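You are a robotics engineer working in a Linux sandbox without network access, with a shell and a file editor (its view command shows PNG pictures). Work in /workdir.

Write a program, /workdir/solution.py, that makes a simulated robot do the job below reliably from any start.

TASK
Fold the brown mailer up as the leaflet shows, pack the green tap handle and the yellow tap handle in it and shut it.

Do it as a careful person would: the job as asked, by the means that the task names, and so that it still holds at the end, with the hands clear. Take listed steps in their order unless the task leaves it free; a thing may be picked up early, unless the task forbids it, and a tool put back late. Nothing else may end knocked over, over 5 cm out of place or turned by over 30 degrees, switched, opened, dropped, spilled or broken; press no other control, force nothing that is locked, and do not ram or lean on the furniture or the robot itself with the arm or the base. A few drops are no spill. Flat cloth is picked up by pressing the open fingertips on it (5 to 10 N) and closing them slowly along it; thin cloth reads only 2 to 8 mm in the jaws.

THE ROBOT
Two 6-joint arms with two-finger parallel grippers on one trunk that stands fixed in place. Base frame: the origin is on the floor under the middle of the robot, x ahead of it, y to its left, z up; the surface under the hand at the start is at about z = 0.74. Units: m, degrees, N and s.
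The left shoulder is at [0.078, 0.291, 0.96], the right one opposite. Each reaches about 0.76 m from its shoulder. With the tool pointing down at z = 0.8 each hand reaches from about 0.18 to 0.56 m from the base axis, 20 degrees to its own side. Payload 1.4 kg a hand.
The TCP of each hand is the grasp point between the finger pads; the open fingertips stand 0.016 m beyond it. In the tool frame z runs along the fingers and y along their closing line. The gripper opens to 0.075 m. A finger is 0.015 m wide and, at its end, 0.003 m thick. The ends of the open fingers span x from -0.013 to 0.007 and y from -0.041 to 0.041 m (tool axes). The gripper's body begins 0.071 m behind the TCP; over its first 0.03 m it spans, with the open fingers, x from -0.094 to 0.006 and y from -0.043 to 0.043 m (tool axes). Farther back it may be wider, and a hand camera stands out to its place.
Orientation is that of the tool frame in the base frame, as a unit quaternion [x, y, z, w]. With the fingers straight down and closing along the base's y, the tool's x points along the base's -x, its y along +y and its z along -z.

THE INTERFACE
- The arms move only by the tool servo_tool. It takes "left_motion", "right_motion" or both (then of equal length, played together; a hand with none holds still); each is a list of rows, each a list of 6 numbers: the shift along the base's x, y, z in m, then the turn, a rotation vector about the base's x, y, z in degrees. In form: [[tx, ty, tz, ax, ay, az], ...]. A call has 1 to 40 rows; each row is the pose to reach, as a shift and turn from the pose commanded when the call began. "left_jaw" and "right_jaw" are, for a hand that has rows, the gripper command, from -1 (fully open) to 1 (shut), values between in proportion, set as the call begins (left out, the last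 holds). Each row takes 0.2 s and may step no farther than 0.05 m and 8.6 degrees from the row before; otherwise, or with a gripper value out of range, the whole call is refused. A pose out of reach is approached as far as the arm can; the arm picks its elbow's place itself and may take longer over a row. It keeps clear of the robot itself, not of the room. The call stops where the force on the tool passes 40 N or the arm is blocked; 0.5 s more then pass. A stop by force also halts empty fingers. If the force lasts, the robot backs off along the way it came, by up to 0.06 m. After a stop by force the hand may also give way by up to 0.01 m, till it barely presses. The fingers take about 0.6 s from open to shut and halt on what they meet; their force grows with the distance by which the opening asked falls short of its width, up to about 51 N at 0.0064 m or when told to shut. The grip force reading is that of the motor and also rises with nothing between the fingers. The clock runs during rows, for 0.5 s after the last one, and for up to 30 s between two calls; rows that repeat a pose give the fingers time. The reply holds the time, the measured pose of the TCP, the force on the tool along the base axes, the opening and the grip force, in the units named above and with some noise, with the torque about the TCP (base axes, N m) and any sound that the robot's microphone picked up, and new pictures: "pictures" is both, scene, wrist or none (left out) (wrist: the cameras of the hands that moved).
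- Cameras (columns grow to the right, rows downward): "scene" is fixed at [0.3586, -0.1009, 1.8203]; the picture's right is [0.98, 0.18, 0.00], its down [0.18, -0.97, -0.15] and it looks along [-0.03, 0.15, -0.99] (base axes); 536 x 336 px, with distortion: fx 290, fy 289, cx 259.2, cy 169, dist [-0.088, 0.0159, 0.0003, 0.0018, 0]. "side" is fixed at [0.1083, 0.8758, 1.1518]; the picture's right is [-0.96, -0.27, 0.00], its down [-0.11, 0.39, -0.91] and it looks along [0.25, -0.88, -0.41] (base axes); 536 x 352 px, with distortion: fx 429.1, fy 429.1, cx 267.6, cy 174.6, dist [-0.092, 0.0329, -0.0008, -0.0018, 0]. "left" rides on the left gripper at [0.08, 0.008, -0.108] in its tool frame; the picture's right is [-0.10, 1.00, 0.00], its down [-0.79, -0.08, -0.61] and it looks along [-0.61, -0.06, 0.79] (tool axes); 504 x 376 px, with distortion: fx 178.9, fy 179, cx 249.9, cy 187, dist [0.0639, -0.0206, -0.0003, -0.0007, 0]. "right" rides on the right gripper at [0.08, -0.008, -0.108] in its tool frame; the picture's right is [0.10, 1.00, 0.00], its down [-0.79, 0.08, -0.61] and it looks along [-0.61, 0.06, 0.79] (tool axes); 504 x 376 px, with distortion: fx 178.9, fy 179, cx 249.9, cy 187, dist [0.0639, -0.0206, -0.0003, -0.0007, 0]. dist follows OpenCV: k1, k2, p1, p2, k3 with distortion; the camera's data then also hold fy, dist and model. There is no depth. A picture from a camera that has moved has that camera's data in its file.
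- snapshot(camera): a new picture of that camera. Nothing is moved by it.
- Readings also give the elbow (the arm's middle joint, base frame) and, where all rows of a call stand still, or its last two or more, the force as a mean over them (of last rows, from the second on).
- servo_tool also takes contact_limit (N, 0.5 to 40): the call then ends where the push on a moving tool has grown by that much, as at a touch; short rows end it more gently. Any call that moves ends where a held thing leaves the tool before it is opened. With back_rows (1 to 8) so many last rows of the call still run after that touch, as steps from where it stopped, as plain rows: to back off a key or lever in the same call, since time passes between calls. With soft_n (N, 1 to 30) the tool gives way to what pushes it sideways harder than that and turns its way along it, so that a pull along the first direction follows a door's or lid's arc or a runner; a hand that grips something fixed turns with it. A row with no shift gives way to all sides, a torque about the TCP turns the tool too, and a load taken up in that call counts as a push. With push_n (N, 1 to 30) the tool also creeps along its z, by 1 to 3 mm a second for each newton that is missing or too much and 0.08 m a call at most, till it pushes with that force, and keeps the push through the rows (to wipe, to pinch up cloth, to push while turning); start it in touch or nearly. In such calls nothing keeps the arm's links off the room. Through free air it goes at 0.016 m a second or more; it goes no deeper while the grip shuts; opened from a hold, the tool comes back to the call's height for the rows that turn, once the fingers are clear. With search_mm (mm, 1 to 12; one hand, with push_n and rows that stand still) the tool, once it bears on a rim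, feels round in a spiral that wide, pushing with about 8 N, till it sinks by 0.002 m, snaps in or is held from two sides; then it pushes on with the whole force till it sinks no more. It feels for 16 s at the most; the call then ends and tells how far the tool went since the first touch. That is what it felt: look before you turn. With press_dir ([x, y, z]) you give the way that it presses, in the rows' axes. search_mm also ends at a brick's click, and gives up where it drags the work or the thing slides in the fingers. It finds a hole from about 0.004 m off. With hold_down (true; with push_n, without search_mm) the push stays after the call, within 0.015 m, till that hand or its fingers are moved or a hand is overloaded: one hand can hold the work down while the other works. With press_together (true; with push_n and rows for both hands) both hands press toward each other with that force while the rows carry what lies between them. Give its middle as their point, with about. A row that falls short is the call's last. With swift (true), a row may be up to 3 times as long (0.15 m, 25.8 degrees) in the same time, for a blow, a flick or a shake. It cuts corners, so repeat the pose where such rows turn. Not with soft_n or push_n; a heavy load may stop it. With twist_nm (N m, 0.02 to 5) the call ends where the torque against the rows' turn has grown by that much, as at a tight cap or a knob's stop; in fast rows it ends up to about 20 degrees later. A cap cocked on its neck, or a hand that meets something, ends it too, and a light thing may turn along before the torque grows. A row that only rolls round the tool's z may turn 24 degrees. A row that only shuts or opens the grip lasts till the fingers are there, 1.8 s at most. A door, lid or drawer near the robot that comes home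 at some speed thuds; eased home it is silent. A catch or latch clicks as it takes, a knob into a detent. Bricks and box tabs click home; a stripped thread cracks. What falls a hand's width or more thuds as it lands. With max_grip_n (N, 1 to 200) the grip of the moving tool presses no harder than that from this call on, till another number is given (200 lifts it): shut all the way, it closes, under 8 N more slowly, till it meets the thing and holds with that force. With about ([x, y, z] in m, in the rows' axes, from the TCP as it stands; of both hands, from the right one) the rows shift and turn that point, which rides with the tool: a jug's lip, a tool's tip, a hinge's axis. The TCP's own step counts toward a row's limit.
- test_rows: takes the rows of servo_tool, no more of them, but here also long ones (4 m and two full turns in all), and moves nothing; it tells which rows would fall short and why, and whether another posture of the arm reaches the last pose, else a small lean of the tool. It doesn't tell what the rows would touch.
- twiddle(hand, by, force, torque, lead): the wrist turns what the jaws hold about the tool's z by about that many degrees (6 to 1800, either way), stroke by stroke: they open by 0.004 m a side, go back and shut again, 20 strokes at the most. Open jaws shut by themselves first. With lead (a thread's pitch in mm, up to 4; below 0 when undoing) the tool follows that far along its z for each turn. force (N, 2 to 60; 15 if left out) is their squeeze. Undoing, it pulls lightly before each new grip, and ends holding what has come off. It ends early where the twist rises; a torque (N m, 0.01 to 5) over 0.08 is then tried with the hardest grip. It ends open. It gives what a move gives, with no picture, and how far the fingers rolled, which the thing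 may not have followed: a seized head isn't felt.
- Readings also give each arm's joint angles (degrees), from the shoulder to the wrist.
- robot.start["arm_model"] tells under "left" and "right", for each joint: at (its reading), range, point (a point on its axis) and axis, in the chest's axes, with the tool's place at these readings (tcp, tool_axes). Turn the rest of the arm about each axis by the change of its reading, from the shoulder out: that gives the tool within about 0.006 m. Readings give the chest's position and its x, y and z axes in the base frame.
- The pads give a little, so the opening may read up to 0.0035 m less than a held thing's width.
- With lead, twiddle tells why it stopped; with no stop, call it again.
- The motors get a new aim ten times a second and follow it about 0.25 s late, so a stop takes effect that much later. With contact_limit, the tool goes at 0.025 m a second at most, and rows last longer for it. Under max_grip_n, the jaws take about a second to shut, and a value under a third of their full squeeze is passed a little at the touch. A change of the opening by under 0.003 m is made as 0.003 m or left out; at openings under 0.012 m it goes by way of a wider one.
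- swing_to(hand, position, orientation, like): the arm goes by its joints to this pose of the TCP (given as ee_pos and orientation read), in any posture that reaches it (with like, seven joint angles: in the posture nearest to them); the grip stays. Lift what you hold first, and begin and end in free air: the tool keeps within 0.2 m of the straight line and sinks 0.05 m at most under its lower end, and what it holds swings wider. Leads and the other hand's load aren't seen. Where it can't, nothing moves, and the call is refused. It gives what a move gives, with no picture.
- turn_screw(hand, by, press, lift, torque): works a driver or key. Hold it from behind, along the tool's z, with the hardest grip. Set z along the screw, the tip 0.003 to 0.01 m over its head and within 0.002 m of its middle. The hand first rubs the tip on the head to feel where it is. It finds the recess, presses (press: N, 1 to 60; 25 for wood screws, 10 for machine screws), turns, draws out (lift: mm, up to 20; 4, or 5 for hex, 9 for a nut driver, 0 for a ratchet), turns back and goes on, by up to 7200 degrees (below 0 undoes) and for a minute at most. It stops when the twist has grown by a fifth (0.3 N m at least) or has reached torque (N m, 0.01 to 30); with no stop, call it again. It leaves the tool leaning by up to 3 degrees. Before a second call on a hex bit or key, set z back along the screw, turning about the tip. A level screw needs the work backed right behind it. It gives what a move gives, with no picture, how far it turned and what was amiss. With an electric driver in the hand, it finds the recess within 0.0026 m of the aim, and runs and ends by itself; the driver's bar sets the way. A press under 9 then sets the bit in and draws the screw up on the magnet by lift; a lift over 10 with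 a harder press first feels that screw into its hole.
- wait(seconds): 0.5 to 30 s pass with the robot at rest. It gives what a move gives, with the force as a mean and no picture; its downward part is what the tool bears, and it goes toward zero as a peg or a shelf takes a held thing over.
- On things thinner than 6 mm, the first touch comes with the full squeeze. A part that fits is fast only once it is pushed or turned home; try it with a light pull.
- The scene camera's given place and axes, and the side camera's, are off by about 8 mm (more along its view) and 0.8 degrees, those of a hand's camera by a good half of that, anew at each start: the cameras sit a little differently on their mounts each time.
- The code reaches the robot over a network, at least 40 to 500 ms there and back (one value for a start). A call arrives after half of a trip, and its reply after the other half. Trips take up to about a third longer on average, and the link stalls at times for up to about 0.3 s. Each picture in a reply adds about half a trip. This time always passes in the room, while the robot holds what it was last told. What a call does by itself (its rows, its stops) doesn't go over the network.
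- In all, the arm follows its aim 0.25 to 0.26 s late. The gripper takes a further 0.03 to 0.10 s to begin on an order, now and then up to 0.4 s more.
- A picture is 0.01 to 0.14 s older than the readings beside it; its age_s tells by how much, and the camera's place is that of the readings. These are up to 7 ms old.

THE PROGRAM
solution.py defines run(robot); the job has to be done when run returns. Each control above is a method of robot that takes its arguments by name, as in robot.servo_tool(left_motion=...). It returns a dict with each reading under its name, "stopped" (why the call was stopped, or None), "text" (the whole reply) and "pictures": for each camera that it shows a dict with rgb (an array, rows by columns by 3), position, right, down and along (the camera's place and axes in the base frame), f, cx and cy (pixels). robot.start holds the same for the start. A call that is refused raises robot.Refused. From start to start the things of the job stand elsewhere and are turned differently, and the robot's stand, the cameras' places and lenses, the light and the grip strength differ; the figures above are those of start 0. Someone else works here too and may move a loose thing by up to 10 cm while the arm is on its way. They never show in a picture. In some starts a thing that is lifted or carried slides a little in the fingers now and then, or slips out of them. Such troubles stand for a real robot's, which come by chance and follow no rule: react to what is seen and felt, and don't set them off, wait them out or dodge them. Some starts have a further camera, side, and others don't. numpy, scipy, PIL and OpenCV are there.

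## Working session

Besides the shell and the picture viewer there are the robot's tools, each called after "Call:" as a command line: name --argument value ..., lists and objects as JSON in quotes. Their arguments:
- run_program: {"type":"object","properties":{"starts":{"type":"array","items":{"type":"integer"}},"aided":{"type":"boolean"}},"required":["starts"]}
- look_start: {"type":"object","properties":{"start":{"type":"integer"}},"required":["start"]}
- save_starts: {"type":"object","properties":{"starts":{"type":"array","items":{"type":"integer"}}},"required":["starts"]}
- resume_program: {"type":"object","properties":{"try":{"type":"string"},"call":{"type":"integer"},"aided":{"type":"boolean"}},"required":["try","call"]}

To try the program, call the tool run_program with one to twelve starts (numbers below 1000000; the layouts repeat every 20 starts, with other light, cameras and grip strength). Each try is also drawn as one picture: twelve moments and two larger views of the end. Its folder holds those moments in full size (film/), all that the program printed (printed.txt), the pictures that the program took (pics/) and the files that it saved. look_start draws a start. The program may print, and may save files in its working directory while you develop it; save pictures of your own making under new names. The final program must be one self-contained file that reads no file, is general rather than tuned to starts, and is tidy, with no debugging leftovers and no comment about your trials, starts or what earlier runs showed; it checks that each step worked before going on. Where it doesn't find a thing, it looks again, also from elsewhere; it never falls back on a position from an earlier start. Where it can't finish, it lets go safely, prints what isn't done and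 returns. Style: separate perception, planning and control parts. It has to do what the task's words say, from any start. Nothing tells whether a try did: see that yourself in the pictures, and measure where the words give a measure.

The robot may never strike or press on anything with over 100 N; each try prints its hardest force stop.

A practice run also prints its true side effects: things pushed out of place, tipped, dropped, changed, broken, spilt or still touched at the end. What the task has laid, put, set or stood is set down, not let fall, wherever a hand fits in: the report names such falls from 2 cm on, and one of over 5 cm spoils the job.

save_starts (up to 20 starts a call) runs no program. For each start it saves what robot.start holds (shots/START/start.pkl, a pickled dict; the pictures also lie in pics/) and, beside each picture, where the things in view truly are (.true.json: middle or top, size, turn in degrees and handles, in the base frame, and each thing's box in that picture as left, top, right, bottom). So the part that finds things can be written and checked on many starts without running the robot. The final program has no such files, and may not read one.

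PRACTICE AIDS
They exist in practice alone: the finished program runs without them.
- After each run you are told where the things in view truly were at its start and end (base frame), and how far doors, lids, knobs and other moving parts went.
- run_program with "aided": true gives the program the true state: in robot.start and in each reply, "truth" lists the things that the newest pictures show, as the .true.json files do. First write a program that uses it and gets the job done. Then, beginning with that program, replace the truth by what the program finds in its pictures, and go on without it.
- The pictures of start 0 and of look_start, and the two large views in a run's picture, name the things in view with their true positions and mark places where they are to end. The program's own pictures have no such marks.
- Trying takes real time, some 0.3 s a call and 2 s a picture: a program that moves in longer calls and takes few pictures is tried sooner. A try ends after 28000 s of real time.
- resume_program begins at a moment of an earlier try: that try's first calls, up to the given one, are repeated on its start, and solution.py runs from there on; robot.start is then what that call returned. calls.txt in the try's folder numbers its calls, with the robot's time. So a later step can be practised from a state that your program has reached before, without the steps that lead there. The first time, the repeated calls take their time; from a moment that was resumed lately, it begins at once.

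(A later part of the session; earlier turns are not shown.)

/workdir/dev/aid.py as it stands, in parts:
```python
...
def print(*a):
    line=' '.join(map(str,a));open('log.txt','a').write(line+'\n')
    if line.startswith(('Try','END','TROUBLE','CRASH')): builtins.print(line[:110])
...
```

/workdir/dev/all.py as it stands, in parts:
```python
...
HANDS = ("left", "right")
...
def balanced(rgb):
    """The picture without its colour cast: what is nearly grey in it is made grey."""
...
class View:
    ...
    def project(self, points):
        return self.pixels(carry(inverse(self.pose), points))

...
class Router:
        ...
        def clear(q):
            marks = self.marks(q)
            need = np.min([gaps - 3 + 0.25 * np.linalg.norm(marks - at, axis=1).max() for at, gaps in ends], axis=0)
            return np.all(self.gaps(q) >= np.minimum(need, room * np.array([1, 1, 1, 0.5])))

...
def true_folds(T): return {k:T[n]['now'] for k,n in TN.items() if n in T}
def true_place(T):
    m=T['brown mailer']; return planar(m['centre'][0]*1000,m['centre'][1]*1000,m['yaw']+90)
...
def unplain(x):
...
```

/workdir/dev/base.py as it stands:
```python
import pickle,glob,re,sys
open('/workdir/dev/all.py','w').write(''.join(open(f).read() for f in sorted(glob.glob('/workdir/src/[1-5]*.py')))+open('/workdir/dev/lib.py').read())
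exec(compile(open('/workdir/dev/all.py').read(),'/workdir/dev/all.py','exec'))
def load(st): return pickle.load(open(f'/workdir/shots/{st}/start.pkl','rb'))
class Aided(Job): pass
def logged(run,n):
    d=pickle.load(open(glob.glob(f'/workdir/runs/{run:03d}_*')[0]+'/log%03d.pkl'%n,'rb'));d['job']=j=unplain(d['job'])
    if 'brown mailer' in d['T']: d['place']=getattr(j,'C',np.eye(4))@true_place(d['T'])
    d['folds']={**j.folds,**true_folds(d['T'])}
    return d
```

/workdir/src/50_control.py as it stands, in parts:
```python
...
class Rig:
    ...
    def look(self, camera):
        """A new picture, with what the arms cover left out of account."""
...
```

```bash
cd /workdir; ls runs | tail -40 | tr '\n' ' '; cat runs/077_start7/log.txt | grep -v '^  c' | cut -c1-170 | head -150
```

```text
053_start3 054_start3 055_start3 056_start3 057_start3 058_start3 059_start3 060_start3 061_start3 062_start16 062_start2 063_start2 064_start2 065_start2 066_start2 067_start2 068_start2 069_start2 070_start2 071_start2 072_start2 073_start2 074_start0 074_start16 074_start3 074_start7 075_start7 076_start3 077_start0 077_start1 077_start12 077_start14 077_start16 077_start19 077_start3 077_start5 077_start7 077_start9 078_start19 079_start19 == 0 find the things call 0 t 0
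== 1 calibrate the arms call 6 t 8
cal: place off [ 3.92 -0.23 -0.78] leaflet [603.65  72.7   -2.37]
== 2 lay the handles aside call 51 t 85
2 green [494.0, 275.0, -171.0] off [0.0, 1.7, 0.5]
3 green [489.0, 277.0, -171.0] off [-4.5, 3.9, 0.5]
  pinch the green handle 35.4
4 green [398.0, 415.0, -180.0] off [-7.4, 3.6, 0.8]
5 yellow [273.0, -402.0, 6.0] off [-0.9, -2.9, 0.0]
6 yellow [275.0, -401.0, 6.0] off [0.6, -1.4, 0.0]
  pinch the yellow handle 35.6
7 yellow [400.0, -416.0, 0.0] off [0.8, -1.4, -0.2]
== 3 square the blank up call 93 t 146
8 slide c113 [306.0, 13.4, 8.2] d[-10, 13, 11] 
9 slide c130 [315.1, 19.3, 3.2] d[-1, 19, 6] 
10 slide c147 [326.2, 26.2, -0.8] d[10, 26, 2] 
11 slide c164 [316.8, 0.3, -1.8] d[1, 0, 1] 
== 4 crease the front and back walls call 165 t 292
12 crease_walls c174 [316.8, 0.3, -1.8] d[0, 0, 0] 
13 crease_walls c187 [316.8, 0.3, -1.8] d[0, 0, 0] Rw=23
  pinch a wing 2.2
14 crease_walls c200 [316.8, 0.3, -1.8] d[0, 0, 0] Rw=40
15 crease_walls c214 [317.8, 0.3, -1.8] d[1, 0, 0] 
  (no truth for front)
16 crease_walls c223 [317.8, 0.3, -1.8] d[0, 0, 0] F=29
17 crease_walls c231 [318.8, -1.7, -1.8] d[1, -2, 0] B=25 Rw=24
== 5 raise the back wall call 232 t 424
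18 raise_back_wall c254 [319.8, -2.8, -2.8] d[1, -1, -1] lid=-35 Lbe=-10 Rbe=-7
  (no truth for back)
== 6 raise the front wall call 255 t 480
19 slide c276 [378.8, -4.6, 2.2] d[-47, -2, 2] 
20 slide c294 [409.8, -1.0, -4.8] d[-16, 4, -5] 
21 slide c311 [430.8, -4.3, 0.2] d[5, -3, 0] 
22 raise_front_wall c320 [430.8, -5.3, 0.2] d[0, -1, 0] B=73
23 raise_front_wall c350 [436.7, -7.3, 3.2] d[6, -2, 3] 
  (no truth for front)
== 7 fold the ears in call 351 t 662
24 fold_ears c360 [436.7, -7.3, 3.2] d[0, 0, 0] F=76
25 fold_ears c378 [436.7, -7.3, 3.2] d[0, 0, 0] F=67 Rfe=85
26 fold_ears c396 [437.7, -8.4, 4.2] d[1, -1, 1] B=66 lid=-36 Rbe=84 Rw=18
27 fold_ears c407 [437.7, -8.4, 4.2] d[0, 0, 0] 
28 fold_ears c425 [437.7, -7.4, 3.2] d[0, 1, -1] F=73 Lfe=36
Try 1 to fold the ears in: the crease of the left front ear stands at 36 degrees.
  at ['fold_ears:1870', 'require:2142', 'require:1612']
  state B=66 F=73 lid=-36 Lbe=-9 Lfe=36 Rbe=84 Rfe=85 Rw=18
30 take_stock c436 [437.7, -7.4, 3.2] d[0, 0, 0] 
31 fold_ears c445 [437.7, -7.4, 3.2] d[0, 0, 0] 
32 fold_ears c463 [437.7, -7.4, 3.2] d[0, 0, 0] F=68 Lfe=84
33 fold_ears c481 [440.7, -9.4, 2.2] d[3, -2, -1] lid=-32 Lbe=84
== 8 roll the left wall in call 482 t 905
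34 raise_side c496 [440.7, -9.4, 2.2] d[0, 0, 0] Li=4
  (no truth for left top)
  pinch a side wall 2.2
35 raise_side c514 [438.7, -7.4, 3.2] d[-2, 2, 1] Lt=27
  (no truth for left outer)
36 roll_first_side c519 [438.7, -7.4, 3.2] d[0, 0, 0] Lo=36
   c523 r [0. 0. 0.]  l:[ 25 167 175]m[-2  0  0]p[0 0 0] r:[-2 79 71]m[3 1 6]p[0 0 0]
   c529 r [0. 0. 0.]  l:[ 24 167 174]m[-2  0  1]p[0 0 0] r:[-4 80 60]m[4 2 4]p[  0   0 -10]
   c532 r [0. 0. 0.] B=70 F=71 l:[ 24 167 174]m[-2  0  1]p[0 0 0] r:[-5 79 58]m[6 1 5]p[  0   0 -15]
   c535 r [0. 0. 0.] B=72 F=77 Rfe=88 l:[ 24 167 174]m[-2  0  1]p[0 0 0] r:[-6 78 57]m[6 0 3]p[  0   0 -15]
   c538 r [0. 0. 0.] F=84 l:[ 24 167 174]m[-2  0  1]p[0 0 0] r:[-6 78 55]m[6 0 2]p[  0   0 -15]
   c541 r [-2.  0.  0.] F=93 l:[ 24 167 174]m[-2  0  1]p[0 0 0] r:[-5 79 50]m[5 1 2]p[  0   0 -15]
   c544 r [-3.  0.  0.]  l:[ 24 167 174]m[-2  0  1]p[0 0 0] r:[-6 79 48]m[6 2 2]p[  0   0 -15]
37 roll_first_side c547 [435.7, -7.3, 3.2] d[-3, 0, 0] 
Try 1 to roll the left wall in: the crease of the back stands at 73 degrees.
  at ['roll_first_side:1937', 'require:2142', 'require:1612']
  state B=73 F=93 lid=-33 Lt=27 Li=4 Rbe=84 Rfe=86 Rw=18
39 take_stock c558 [435.7, -7.3, 3.2] d[0, 0, 0] 
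40 roll_first_side c561 [435.7, -7.3, 3.2] d[0, 0, 0] 
   c565 r [ 0. -0.  0.] F=77 l:[ 26 168 173]m[0 1 2]p[0 0 0] r:[ 7 78 65]m[3 0 5]p[0 0 0]
   c571 r [ 2. -0.  0.] B=82 Rbe=89 l:[ 25 168 173]m[0 0 2]p[0 0 0] r:[ 1 77 55]m[ 9 -1  2]p[  0   0 -10]
   c574 r [ 2. -0.  0.] F=79 l:[ 25 168 173]m[0 0 2]p[0 0 0] r:[ 1 77 54]m[ 6 -1  3]p[  0   0 -15]
   c577 r [ 2. -0.  0.] F=82 l:[ 25 169 173]m[0 0 2]p[0 0 0] r:[ 1 76 53]m[ 4 -2  3]p[  0   0 -15]
   c580 r [ 2. -0.  0.] F=85 l:[ 25 169 173]m[0 0 2]p[0 0 0] r:[ 1 76 52]m[ 2 -2  3]p[  0   0 -15]
   c583 r [ 2. -0.  0.] F=87 l:[ 26 169 173]m[0 0 2]p[0 0 0] r:[ 1 76 50]m[ 0 -2  2]p[  0   0 -15]
   c586 r [ 2. -0.  0.] B=88 F=89 l:[ 25 169 173]m[0 0 2]p[0 0 0] r:[ 0 77 48]m[ 0 -1  3]p[  0   0 -15]
41 roll_first_side c589 [437.7, -7.4, 3.2] d[2, 0, 0] 
   c596 l [0. 0. 0.] Lbe=90 Lfe=90 Lo=90 l:[ -6 105  54]m[ 0  0 -1]p[ 0 -2  0] r:[-2 77 48]m[ 0 -1  3]p[  0   0 -15]
   c599 l [-3. -3.  2.] Rbe=96 Rfe=94 Ro=4 l:[ -4 107  66]m[-1  0  0]p[ 0 -1  0] r:[-2 77 48]m[ 0 -1  2]p[  0   0 -15]
   c602 l [-3. -3.  2.] Lt=28 l:[ -6 101  73]m[ 2  0 -1]p[ 0 -1 -1] r:[-2 77 48]m[ 0 -1  2]p[  0   0 -15]
   c605 l [-4. -3.  2.] Lt=46 Li=9 l:[-7 88 72]m[3 0 1]p[ 0 -1 -2] r:[-2 77 48]m[ 0 -1  2]p[  0   0 -15]
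   c608 l [-4. -3.  2.] Lt=50 Rbe=93 Rfe=90 Ro=1 l:[-7 83 69]m[3 1 1]p[ 0 -1 -2] r:[-2 77 48]m[ 0 -1  2]p[  0   0 -15]
   c611 l [-4. -3.  2.] Lt=59 Li=13 l:[-6 79 65]m[1 3 1]p[ 0 -1 -2] r:[-2 77 48]m[ 0 -1  2]p[  0   0 -15]
   c614 l [-4. -3.  2.] Lt=77 l:[-7 79 57]m[1 3 3]p[ 0  0 -2] r:[-2 77 48]m[ 0 -1  3]p[  0   0 -15]
   c617 l [-4. -3.  2.] Lo=88 Lt=96 l:[-7 82 47]m[ 1 -1  6]p[ 0  1 -3] r:[-2 77 48]m[ 0 -1  3]p[  0   0 -15]
   c620 l [-4. -3.  2.] Lt=99 Li=23 l:[-8 85 41]m[ 1 -2  3]p[ 0  1 -3] r:[-2 77 48]m[ 0 -1  3]p[  0   0 -15]
   c623 l [-4. -3.  2.] Li=36 l:[-7 88 35]m[ 1 -4  3]p[ 0  2 -2] r:[-2 77 48]m[ 0 -1  3]p[  0   0 -15]
   c626 l [-4. -2.  2.] Li=49 l:[-7 92 30]m[ 1 -4  3]p[ 0  2 -2] r:[-2 77 48]m[ 0 -1  3]p[  0   0 -15]
   c629 l [-4. -1.  2.] Li=55 Rbe=91 Rfe=88 l:[-7 91 27]m[ 1  0 -3]p[0 0 0] r:[-2 76 48]m[ 0 -1  3]p[  0   0 -15]
   c632 l [-3. -1.  2.] Lt=88 Li=75 l:[-7 93 28]m[ 0  2 -5]p[0 0 0] r:[-2 77 48]m[ 1 -1  3]p[  0   0 -15]
   c635 l [-3. -2.  1.] Lt=69 Li=111 Rbe=93 Rfe=90 l:[-6 98 29]m[-1  2 -1]p[0 0 0] r:[-3 76 48]m[ 1 -1  3]p[  0   0 -15]
   c639 l [-3. -2.  1.]  l:[-7 99 27]m[ 1 -1  2]p[  0   0 -14] r:[-3 76 48]m[ 1 -1  3]p[  0   0 -15]
   c643 l [-3. -2.  1.] Lt=81 Li=99 l:[-7 99 24]m[ 2 -1  5]p[  0   0 -14] r:[-3 76 48]m[ 1 -1  3]p[  0   0 -15]
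   c646 l [-3. -2.  1.]  l:[-6 99 25]m[-2  0 -1]p[0 0 0] r:[-3 76 48]m[ 1 -1  3]p[  0   0 -15]
   c650 l [-3. -2.  1.]  l:[-7 99 24]m[-1  0  1]p[  0   0 -10] r:[-3 76 48]m[ 1 -1  3]p[  0   0 -15]
== 9 roll the right wall in call 652 t 1091
42 roll_second_side c656 [434.7, -9.3, 4.2] d[-3, -2, 1] Rbe=84 Rfe=85
43 raise_side c670 [432.7, -8.3, 3.2] d[-2, 1, -1] 
  (no truth for right top)
  pinch a side wall 2.2
44 raise_side c685 [432.7, -9.3, 3.2] d[0, -1, 0] Rt=29
  (no truth for right outer)
   c692 r [0. 1. 0.] Rbe=90 Rfe=90 Ro=90 l:[ -2 102  23]m[ 0 -1  1]p[  0   0 -10] r:[ -8 102  53]m[ 2 -3  1]p[0 2 0]
   c695 r [0. 2. 0.] Ro=86 l:[ -2 103  24]m[ 0 -2  0]p[  0   0 -10] r:[ -6 109  61]m[1 1 5]p[0 1 0]
   c698 r [0. 2. 0.] Ro=90 Rt=32 l:[ -2 103  24]m[ 0 -2  0]p[  0   0 -10] r:[-8 98 70]m[ 3 -3  2]p[ 0  1 -1]
   c701 r [0. 2. 0.] Rt=44 Ri=5 l:[ -2 103  24]m[ 0 -2  1]p[  0   0 -10] r:[-6 85 71]m[ 2 -2  2]p[ 0  1 -2]
   c704 r [0. 2. 0.] Rt=52 Ri=7 l:[ -2 103  24]m[ 0 -2  1]p[  0   0 -10] r:[-8 82 68]m[ 4 -2  2]p[ 0  1 -2]
   c707 r [0. 2. 0.] Rt=63 Ri=10 l:[ -2 103  24]m[ 0 -2  1]p[  0   0 -10] r:[-9 79 63]m[ 4 -3  3]p[ 0  1 -2]
   c710 r [0. 2. 0.] Rt=76 l:[ -2 103  24]m[ 0 -2  1]p[  0   0 -10] r:[-9 79 59]m[ 4 -2  0]p[ 0  0 -2]
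   c713 r [0. 2. 0.] Rt=94 l:[ -2 103  24]m[ 0 -2  1]p[  0   0 -10] r:[-9 81 49]m[3 0 3]p[ 0 -1 -3]
   c716 r [0. 2. 0.] Rt=99 Ri=18 l:[ -2 103  24]m[ 0 -2  1]p[  0   0 -10] r:[-9 83 44]m[3 1 1]p[ 0 -1 -3]
   c719 r [0. 2. 0.] Ri=33 l:[ -2 103  24]m[ 0 -2  1]p[  0   0 -10] r:[-9 87 37]m[3 3 1]p[ 0 -2 -2]
   c722 r [0. 2. 0.] Ri=46 l:[ -2 103  24]m[ 0 -2  1]p[  0   0 -10] r:[-9 91 32]m[3 3 0]p[ 0 -2 -2]
   c725 r [0. 2. 0.] Ri=53 l:[ -2 103  24]m[ 0 -2  1]p[  0   0 -10] r:[-8 89 30]m[ 1 -2 -5]p[0 0 0]
   c728 r [0. 2. 0.] Ro=90 Rt=81 Ri=85 l:[ -2 103  24]m[ 0 -2  1]p[  0   0 -10] r:[-7 93 29]m[ 1 -3 -7]p[0 0 0]
   c731 r [0. 1. 0.] Rt=70 Ri=111 l:[ -2 102  23]m[ 0 -1  1]p[  0   0 -10] r:[-8 97 31]m[ 2 -3 -3]p[0 0 0]
   c735 r [0. 1. 0.]  l:[ -2 102  23]m[ 0 -1  1]p[  0   0 -10] r:[-10  98  29]m[2 0 2]p[  0   0 -14]
   c739 r [0. 1. 0.] Rt=78 Ri=103 l:[ -2 102  23]m[ 0 -1  1]p[  0   0 -10] r:[-10  97  28]m[2 0 3]p[  0   0 -14]
   c742 r [0. 1. 0.]  l:[ -2 102  23]m[ 0 -1  1]p[  0   0 -10] r:[-9 97 30]m[-1 -1 -2]p[0 0 0]
   c746 r [0. 1. 0.]  l:[ -2 102  23]m[ 0 -1  1]p[  0   0 -10] r:[-8 98 29]m[ 2 -2 -1]p[0 0 0]
   c750 r [0. 1. 0.]  l:[ -2 102  23]m[ 0 -1  1]p[  0   0 -10] r:[-10  98  28]m[2 0 2]p[  0   0 -14]
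   c754 r [0. 1. 0.] Rt=81 Ri=99 l:[ -2 102  23]m[ 0 -1  1]p[  0   0 -10] r:[-9 98 27]m[1 0 2]p[  0   0 -14]
   c757 r [0. 1. 0.]  l:[ -2 102  23]m[ 0 -1  1]p[  0   0 -10] r:[-8 97 29]m[-1 -1 -2]p[0 0 0]
   c761 r [0. 1. 0.]  l:[ -2 102  23]m[ 0 -1  1]p[  0   0 -10] r:[-9 98 28]m[ 0 -1  0]p[  0   0 -10]
== 10 pack the handles call 769 t 1226
45 pack_handles c772 [433.7, -8.3, 3.2] d[1, 1, 0] 
46 green [394.0, 419.0, -179.0] off [-11.2, 7.4, 2.0]
47 green [398.0, 415.0, -180.0] off [-7.4, 3.6, 0.8]
  pinch the green handle 35.4
48 green [458.0, -9.0, 92.0] off [2.6, 0.9, 0.3]
49 pack_handles c799 [433.7, -8.3, 3.2] d[0, 0, 0] 
50 yellow [396.0, -418.0, 0.0] off [-2.9, -2.9, -0.2]
51 yellow [400.0, -415.0, 0.0] off [0.8, 0.1, -0.2]
  pinch the yellow handle 35.4
52 yellow [412.0, -5.0, 98.0] off [-7.8, 7.7, 5.3]
== 11 fold the tuck flap call 823 t 1328
53 fold_tuck c827 [433.7, -8.3, 3.2] d[0, 0, 0] 
  pinch the near wall 2.4
54 fold_tuck c843 [387.9, 7.3, -2.8] d[3, -1, 0] 
  pinch the tuck flap 2.2
55 fold_tuck c857 [386.9, 8.3, -2.8] d[-1, 1, 0] lid=-3 tuck=52
== 12 fold the wings call 858 t 1392
  pinch a folded wing 6.6
56 fold_wing c890 [386.9, 8.3, -2.8] d[0, 0, 0] lid=-7 Lw=96
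57 fold_wings c897 [386.9, 8.3, -2.8] d[0, 0, 0] tuck=45
  pinch the near wall 2.4
58 fold_wings c912 [384.7, -8.6, 2.2] d[0, -1, -1] 
  pinch a folded wing 6.6
59 fold_wing c944 [384.7, -7.6, 2.2] d[0, 1, 0] Rw=95
== 13 shut the lid call 953 t 1539
```

```bash
cd /workdir/dev; cat >> base.py <<'EOF'
def logd(run,n):
    d=pickle.load(open(f'/workdir/runs/{run}/log%03d.pkl'%n,'rb'));d['job']=j=unplain(d['job'])
    if 'brown mailer' in d['T']: d['place']=getattr(j,'C',np.eye(4))@true_place(d['T'])
    d['folds']={**j.folds,**true_folds(d['T'])}
    return d
class Fake:
    def __init__(s,pics): s.pics=pics
    def snapshot(s,camera):
        p=dict(s.pics[camera]);p['rgb']=cv2.imdecode(p['rgb'],1);return {'pictures':{camera:p}}
def views_of(d):
    j=d['job'];j.rig.robot=Fake(d['pics']);return [j.look(c) for c in ('scene',*HANDS)]
def tile(ims,cols):
    h=max(i.shape[0] for i in ims);w=max(i.shape[1] for i in ims);rows=(len(ims)+cols-1)//cols
    W=np.zeros((h*rows,w*cols,3),np.uint8)
    for k,i in enumerate(ims): W[h*(k//cols):h*(k//cols)+i.shape[0],w*(k%cols):w*(k%cols)+i.shape[1]]=i
    return W
EOF
cat > t1.py <<'EOF'
from base import *
ims=[]
for n in map(int,sys.argv[2].split(',')):
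    d=logd(sys.argv[1],n)
    for v in views_of(d):
        if v.name=='scene':
            c=v.project(d['place'][:3,3]).astype(int)
            im=np.uint8(np.clip(v.rgb[...,::-1],0,255)*(0.7+0.3*v.clear[...,None]))[c[1]-75:c[1]+50,c[0]-84:c[0]+84]
            ims.append(cv2.resize(im,None,fx=3,fy=3,interpolation=cv2.INTER_CUBIC))
        else: ims.append(np.uint8(np.clip(v.rgb[...,::-1],0,255)*(0.7+0.3*v.clear[...,None])))
cv2.imwrite('/workdir/v/s.png',tile(ims,3))
EOF
python3 t1.py 077_start7 13,16,25,35
```

```text
(no output)
```

View /workdir/v/s.png

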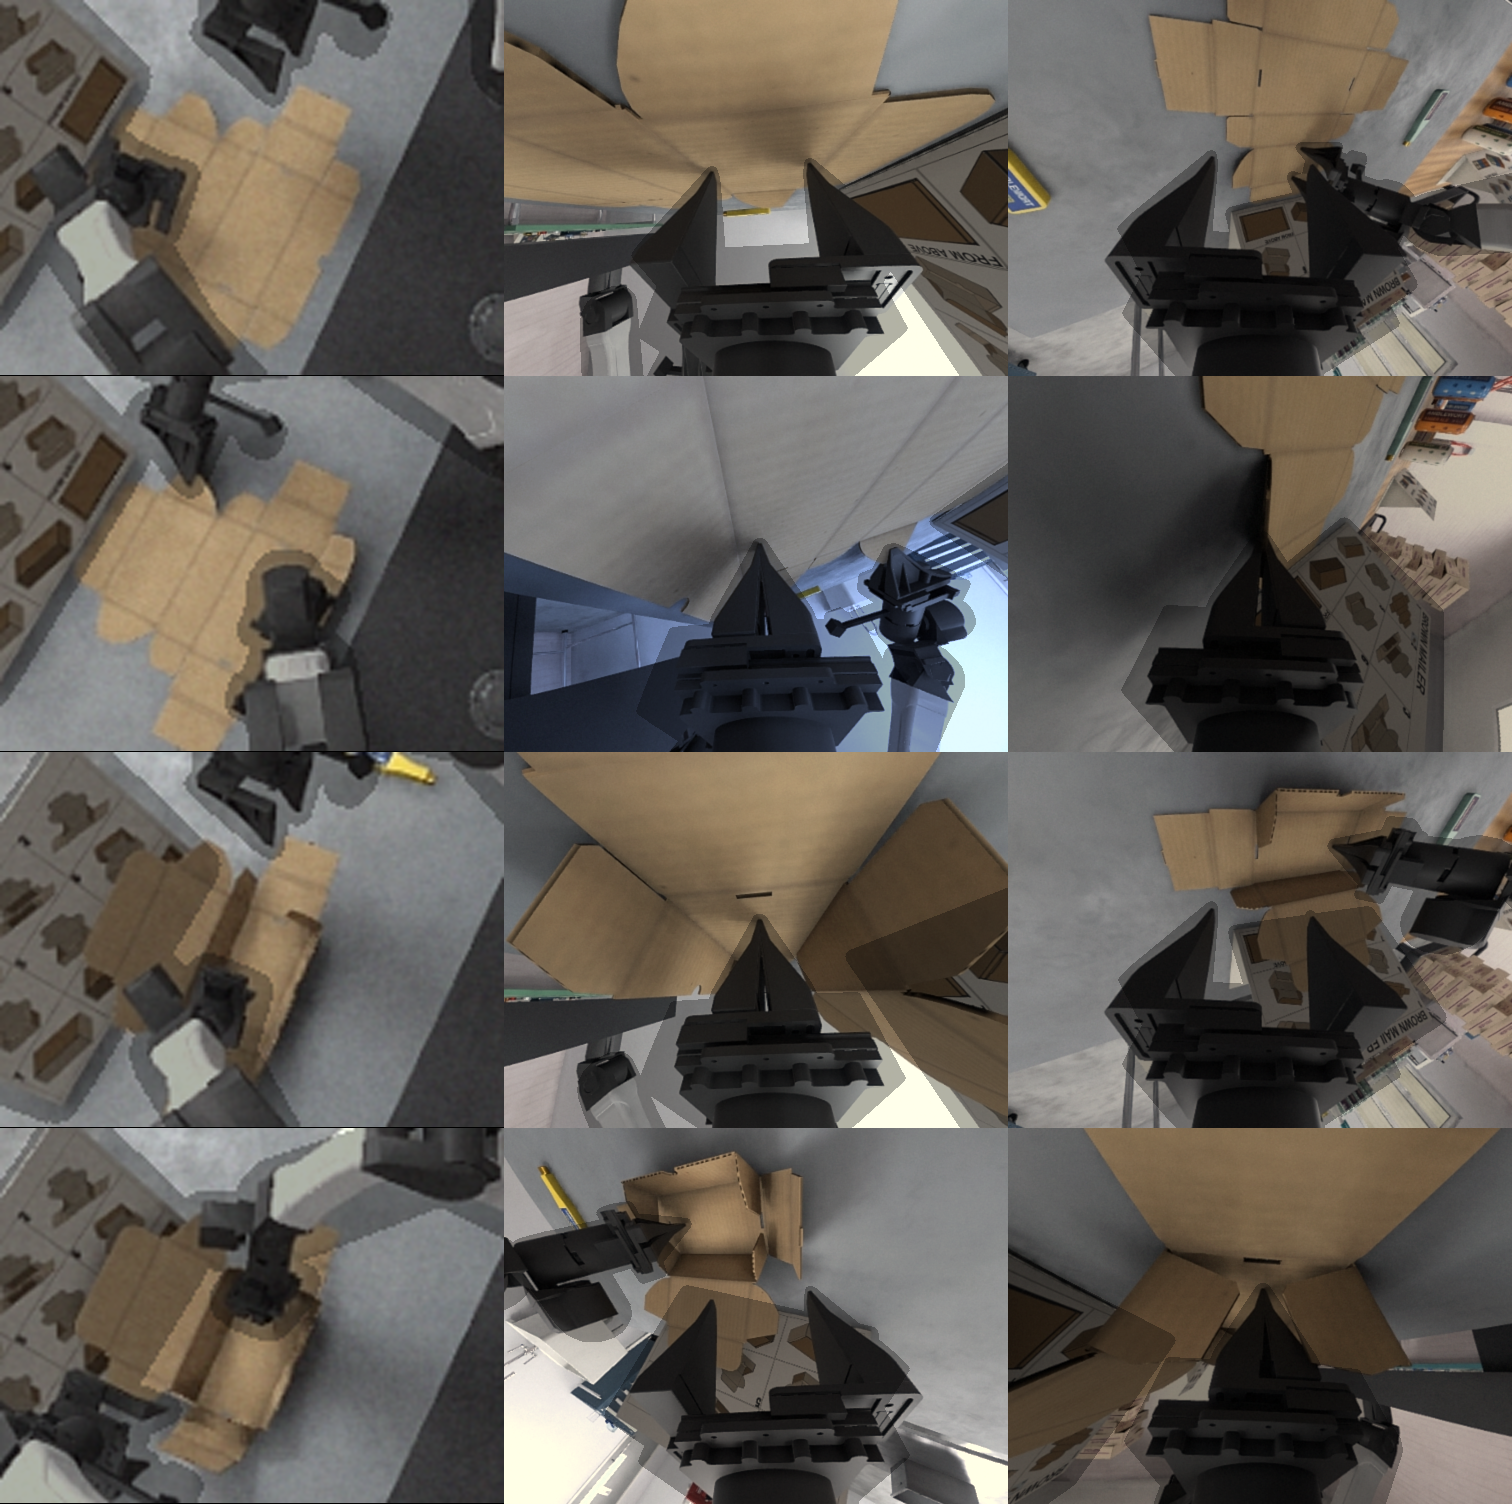

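```bash
cd /workdir/dev; cat > t2.py <<'EOF'
from base import *
for run in ('077_start7','077_start3','077_start12'):
  for n in (8,12,13,15,16,17,22,25,35):
    try: d=logd(run,n)
    except: continue
    if d['kind']!='survey': continue
    out=[]
    for c in ('scene',*HANDS):
        raw=cv2.imdecode(d['pics'][c]['rgb'],1).astype(np.float32)+2;b=balanced(raw-2)
        cast=(raw/b).mean(axis=(0,1));m=raw.mean(axis=(0,1))
        out.append(f'{c[0]} cast {cast.round(2)} mean {m.round()}')
    print(run,n,*out)
EOF
python3 t2.py
```

```text
077_start7 8 s cast [1.03 0.97 0.99] mean [128. 119. 118.] l cast [0.91 0.98 1.11] mean [120. 124. 130.] r cast [0.92 0.98 1.1 ] mean [ 96.  96. 100.]
077_start7 12 s cast [1.03 0.97 0.99] mean [128. 118. 118.] l cast [0.93 0.98 1.09] mean [115. 112. 109.] r cast [0.92 0.98 1.1 ] mean [ 97.  97. 101.]
077_start7 13 s cast [1.03 0.97 0.99] mean [128. 118. 118.] l cast [0.93 0.98 1.09] mean [116. 113. 110.] r cast [0.92 0.98 1.1 ] mean [101. 101. 105.]
077_start7 15 s cast [1.03 0.97 0.99] mean [129. 119. 118.] l cast [0.91 0.98 1.11] mean [122. 125. 132.] r cast [0.92 0.97 1.11] mean [80. 81. 85.]
077_start7 16 s cast [1.03 0.97 0.99] mean [129. 119. 119.] l cast [1.13 1.02 0.86] mean [117. 111. 105.] r cast [0.92 0.97 1.11] mean [76. 77. 81.]
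077_start7 17 s cast [1.03 0.97 1.  ] mean [128. 119. 118.] l cast [1.14 1.01 0.85] mean [114. 109. 103.] r cast [0.92 0.98 1.1 ] mean [95. 95. 99.]
077_start7 22 s cast [1.03 0.97 1.  ] mean [127. 118. 118.] l cast [1.14 1.01 0.85] mean [119. 111. 101.] r cast [0.92 0.98 1.1 ] mean [93. 94. 99.]
077_start7 25 s cast [1.03 0.97 1.  ] mean [127. 117. 117.] l cast [0.93 0.98 1.09] mean [102.  96.  90.] r cast [0.92 0.98 1.1 ] mean [92. 93. 99.]
077_start7 35 s cast [1.03 0.97 1.  ] mean [127. 118. 118.] l cast [0.91 0.98 1.11] mean [111. 116. 125.] r cast [0.91 0.97 1.11] mean [77. 73. 72.]
077_start3 8 s cast [1.04 0.99 0.96] mean [123. 114. 107.] l cast [0.99 1.   1.01] mean [121. 117. 112.] r cast [0.99 1.   1.01] mean [123. 117. 111.]
077_start3 12 s cast [1.04 0.99 0.96] mean [124. 114. 108.] l cast [0.99 1.   1.01] mean [111. 108. 102.] r cast [1. 1. 1.] mean [103.  97.  93.]
077_start3 13 s cast [1.04 0.99 0.96] mean [123. 114. 108.] l cast [1.01 1.   0.99] mean [111. 100.  87.] r cast [1. 1. 1.] mean [101.  95.  91.]
077_start3 15 s cast [1.04 0.99 0.96] mean [120. 111. 106.] l cast [0.99 1.   1.01] mean [106. 102.  98.] r cast [0.99 1.   1.01] mean [106. 101.  96.]
077_start3 16 s cast [1.04 0.99 0.96] mean [119. 110. 104.] l cast [0.99 1.   1.01] mean [117. 113. 107.] r cast [0.99 1.   1.01] mean [125. 119. 112.]
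077_start3 17 s cast [1.04 0.99 0.96] mean [119. 110. 105.] l cast [1.01 1.   0.99] mean [94. 82. 69.] r cast [0.99 1.   1.01] mean [110. 105. 100.]
077_start3 22 s cast [1.04 0.99 0.96] mean [118. 109. 103.] l cast [0.99 1.   1.01] mean [116. 113. 109.] r cast [0.99 1.   1.01] mean [111. 107. 102.]
077_start3 35 s cast [1.04 0.99 0.96] mean [118. 110. 104.] l cast [0.99 1.   1.01] mean [103. 101.  98.] r cast [0.99 1.   1.01] mean [119. 114. 109.]
077_start12 8 s cast [1.04 0.99 0.97] mean [134. 124. 116.] l cast [0.96 1.   1.04] mean [141. 139. 134.] r cast [0.97 1.   1.03] mean [134. 130. 125.]
077_start12 12 s cast [1.04 0.99 0.97] mean [133. 124. 116.] l cast [0.98 1.   1.02] mean [134. 127. 115.] r cast [0.97 1.   1.03] mean [130. 126. 120.]
077_start12 13 s cast [1.04 0.99 0.97] mean [133. 123. 115.] l cast [0.96 1.   1.04] mean [143. 142. 139.] r cast [0.98 1.   1.03] mean [107. 103.  99.]
077_start12 15 s cast [1.04 0.99 0.98] mean [134. 124. 117.] l cast [0.98 1.   1.02] mean [134. 124. 108.] r cast [0.97 1.   1.03] mean [102.  98.  94.]
077_start12 16 s cast [1.04 0.99 0.98] mean [133. 124. 117.] l cast [0.98 1.   1.02] mean [127. 117. 102.] r cast [0.98 1.   1.03] mean [134. 129. 123.]
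077_start12 17 s cast [1.04 0.99 0.97] mean [130. 120. 114.] l cast [0.96 1.   1.04] mean [135. 134. 131.] r cast [0.97 1.   1.03] mean [119. 115. 109.]
077_start12 22 s cast [1.04 0.99 0.97] mean [129. 120. 114.] l cast [0.98 1.   1.02] mean [112. 103.  90.] r cast [0.98 1.   1.03] mean [133. 129. 125.]
077_start12 25 s cast [1.04 0.99 0.97] mean [128. 119. 113.] l cast [0.96 1.   1.04] mean [135. 135. 133.] r cast [0.97 1.   1.03] mean [111. 108. 104.]
077_start12 35 s cast [1.04 0.99 0.97] mean [129. 120. 114.] l cast [0.96 1.   1.04] mean [125. 125. 124.] r cast [0.98 1.   1.02] mean [107.  99.  90.]
```

```bash
cd /workdir/dev; ls ../shots | wc -l; cat > t3.py <<'EOF'
from base import *
import os
def colour_cast(rgb):
    rgb = np.asarray(rgb, np.float32) + 2
    grey = rgb.mean(axis=2, keepdims=True)
    tint = (rgb / grey)[((grey > 45) & (grey < 235))[..., 0]]
    warmth=tint[:,0]-tint[:,2]
    cast = np.median(tint[warmth<np.median(warmth)],axis=0)
    for spread in (0.08, 0.05):
        cast = np.median(tint[np.abs(tint - cast).max(axis=1) < spread], axis=0)
    return cast
for st in sorted(os.listdir('../shots'),key=int):
    s=load(st);out=[]
    for c in ('scene',*HANDS):
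        raw=np.asarray(s['pictures'][c]['rgb'],np.float32);old=((raw+2)/balanced(raw)).mean(axis=(0,1));new=colour_cast(raw)
        out.append(f'{c[0]} {new.round(2)} {"" if np.abs(old-new).max()<.012 else (old-new).round(2)}')
    print(st,*out)
EOF
python3 t3.py
```

```text
20
0 s [0.99 0.99 1.02]  l [0.99 0.99 1.02]  r [1. 1. 1.] 
1 s [1.04 0.99 0.97]  l [1.05 1.01 0.95]  r [1.05 0.99 0.96] 
2 s [0.95 1.   1.06]  l [0.9  1.01 1.09]  r [0.92 1.   1.08] 
3 s [1.04 0.99 0.97]  l [0.99 1.   1.01]  r [1. 1. 1.] 
4 s [1.05 0.99 0.97]  l [1.03 0.99 0.98]  r [1.03 0.99 0.98] 
5 s [1.06 1.02 0.93]  l [1.   1.   0.99]  r [1.04 1.   0.96] 
6 s [1.05 1.   0.96]  l [1.01 0.99 1.  ]  r [1.03 0.99 0.98] 
7 s [1.03 0.97 0.99]  l [0.91 0.98 1.11]  r [0.92 0.98 1.1 ] 
8 s [0.98 0.99 1.04]  l [0.98 0.99 1.03]  r [1.03 0.99 0.99] 
9 s [1.04 1.   0.96]  l [1.03 1.   0.98]  r [0.95 1.02 1.04] 
10 s [1. 1. 1.]  l [1.02 0.99 0.99]  r [1.01 1.   0.99] 
11 s [1. 1. 1.]  l [0.97 0.99 1.03]  r [0.99 1.   1.01] 
12 s [1.03 0.99 0.98]  l [0.96 1.   1.04]  r [0.98 1.   1.02] 
13 s [1.02 0.99 0.99]  l [1.04 1.   0.96]  r [1.05 0.99 0.95] 
14 s [1.02 1.   0.98]  l [0.99 1.01 1.  ]  r [0.98 1.   1.02] 
15 s [1.01 0.99 1.  ]  l [0.99 1.   1.01]  r [0.97 1.   1.04] 
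16 s [0.98 1.   1.03]  l [0.95 1.   1.05]  r [0.98 1.   1.03] 
17 s [1.01 0.99 1.01]  l [1.   0.99 1.01]  r [1.   0.99 1.01] 
18 s [0.99 1.   1.02]  l [0.98 1.   1.02]  r [1.02 0.99 0.98] 
19 s [1.04 0.99 0.97]  l [1.03 0.99 0.99]  r [1.03 1.   0.97] 
```

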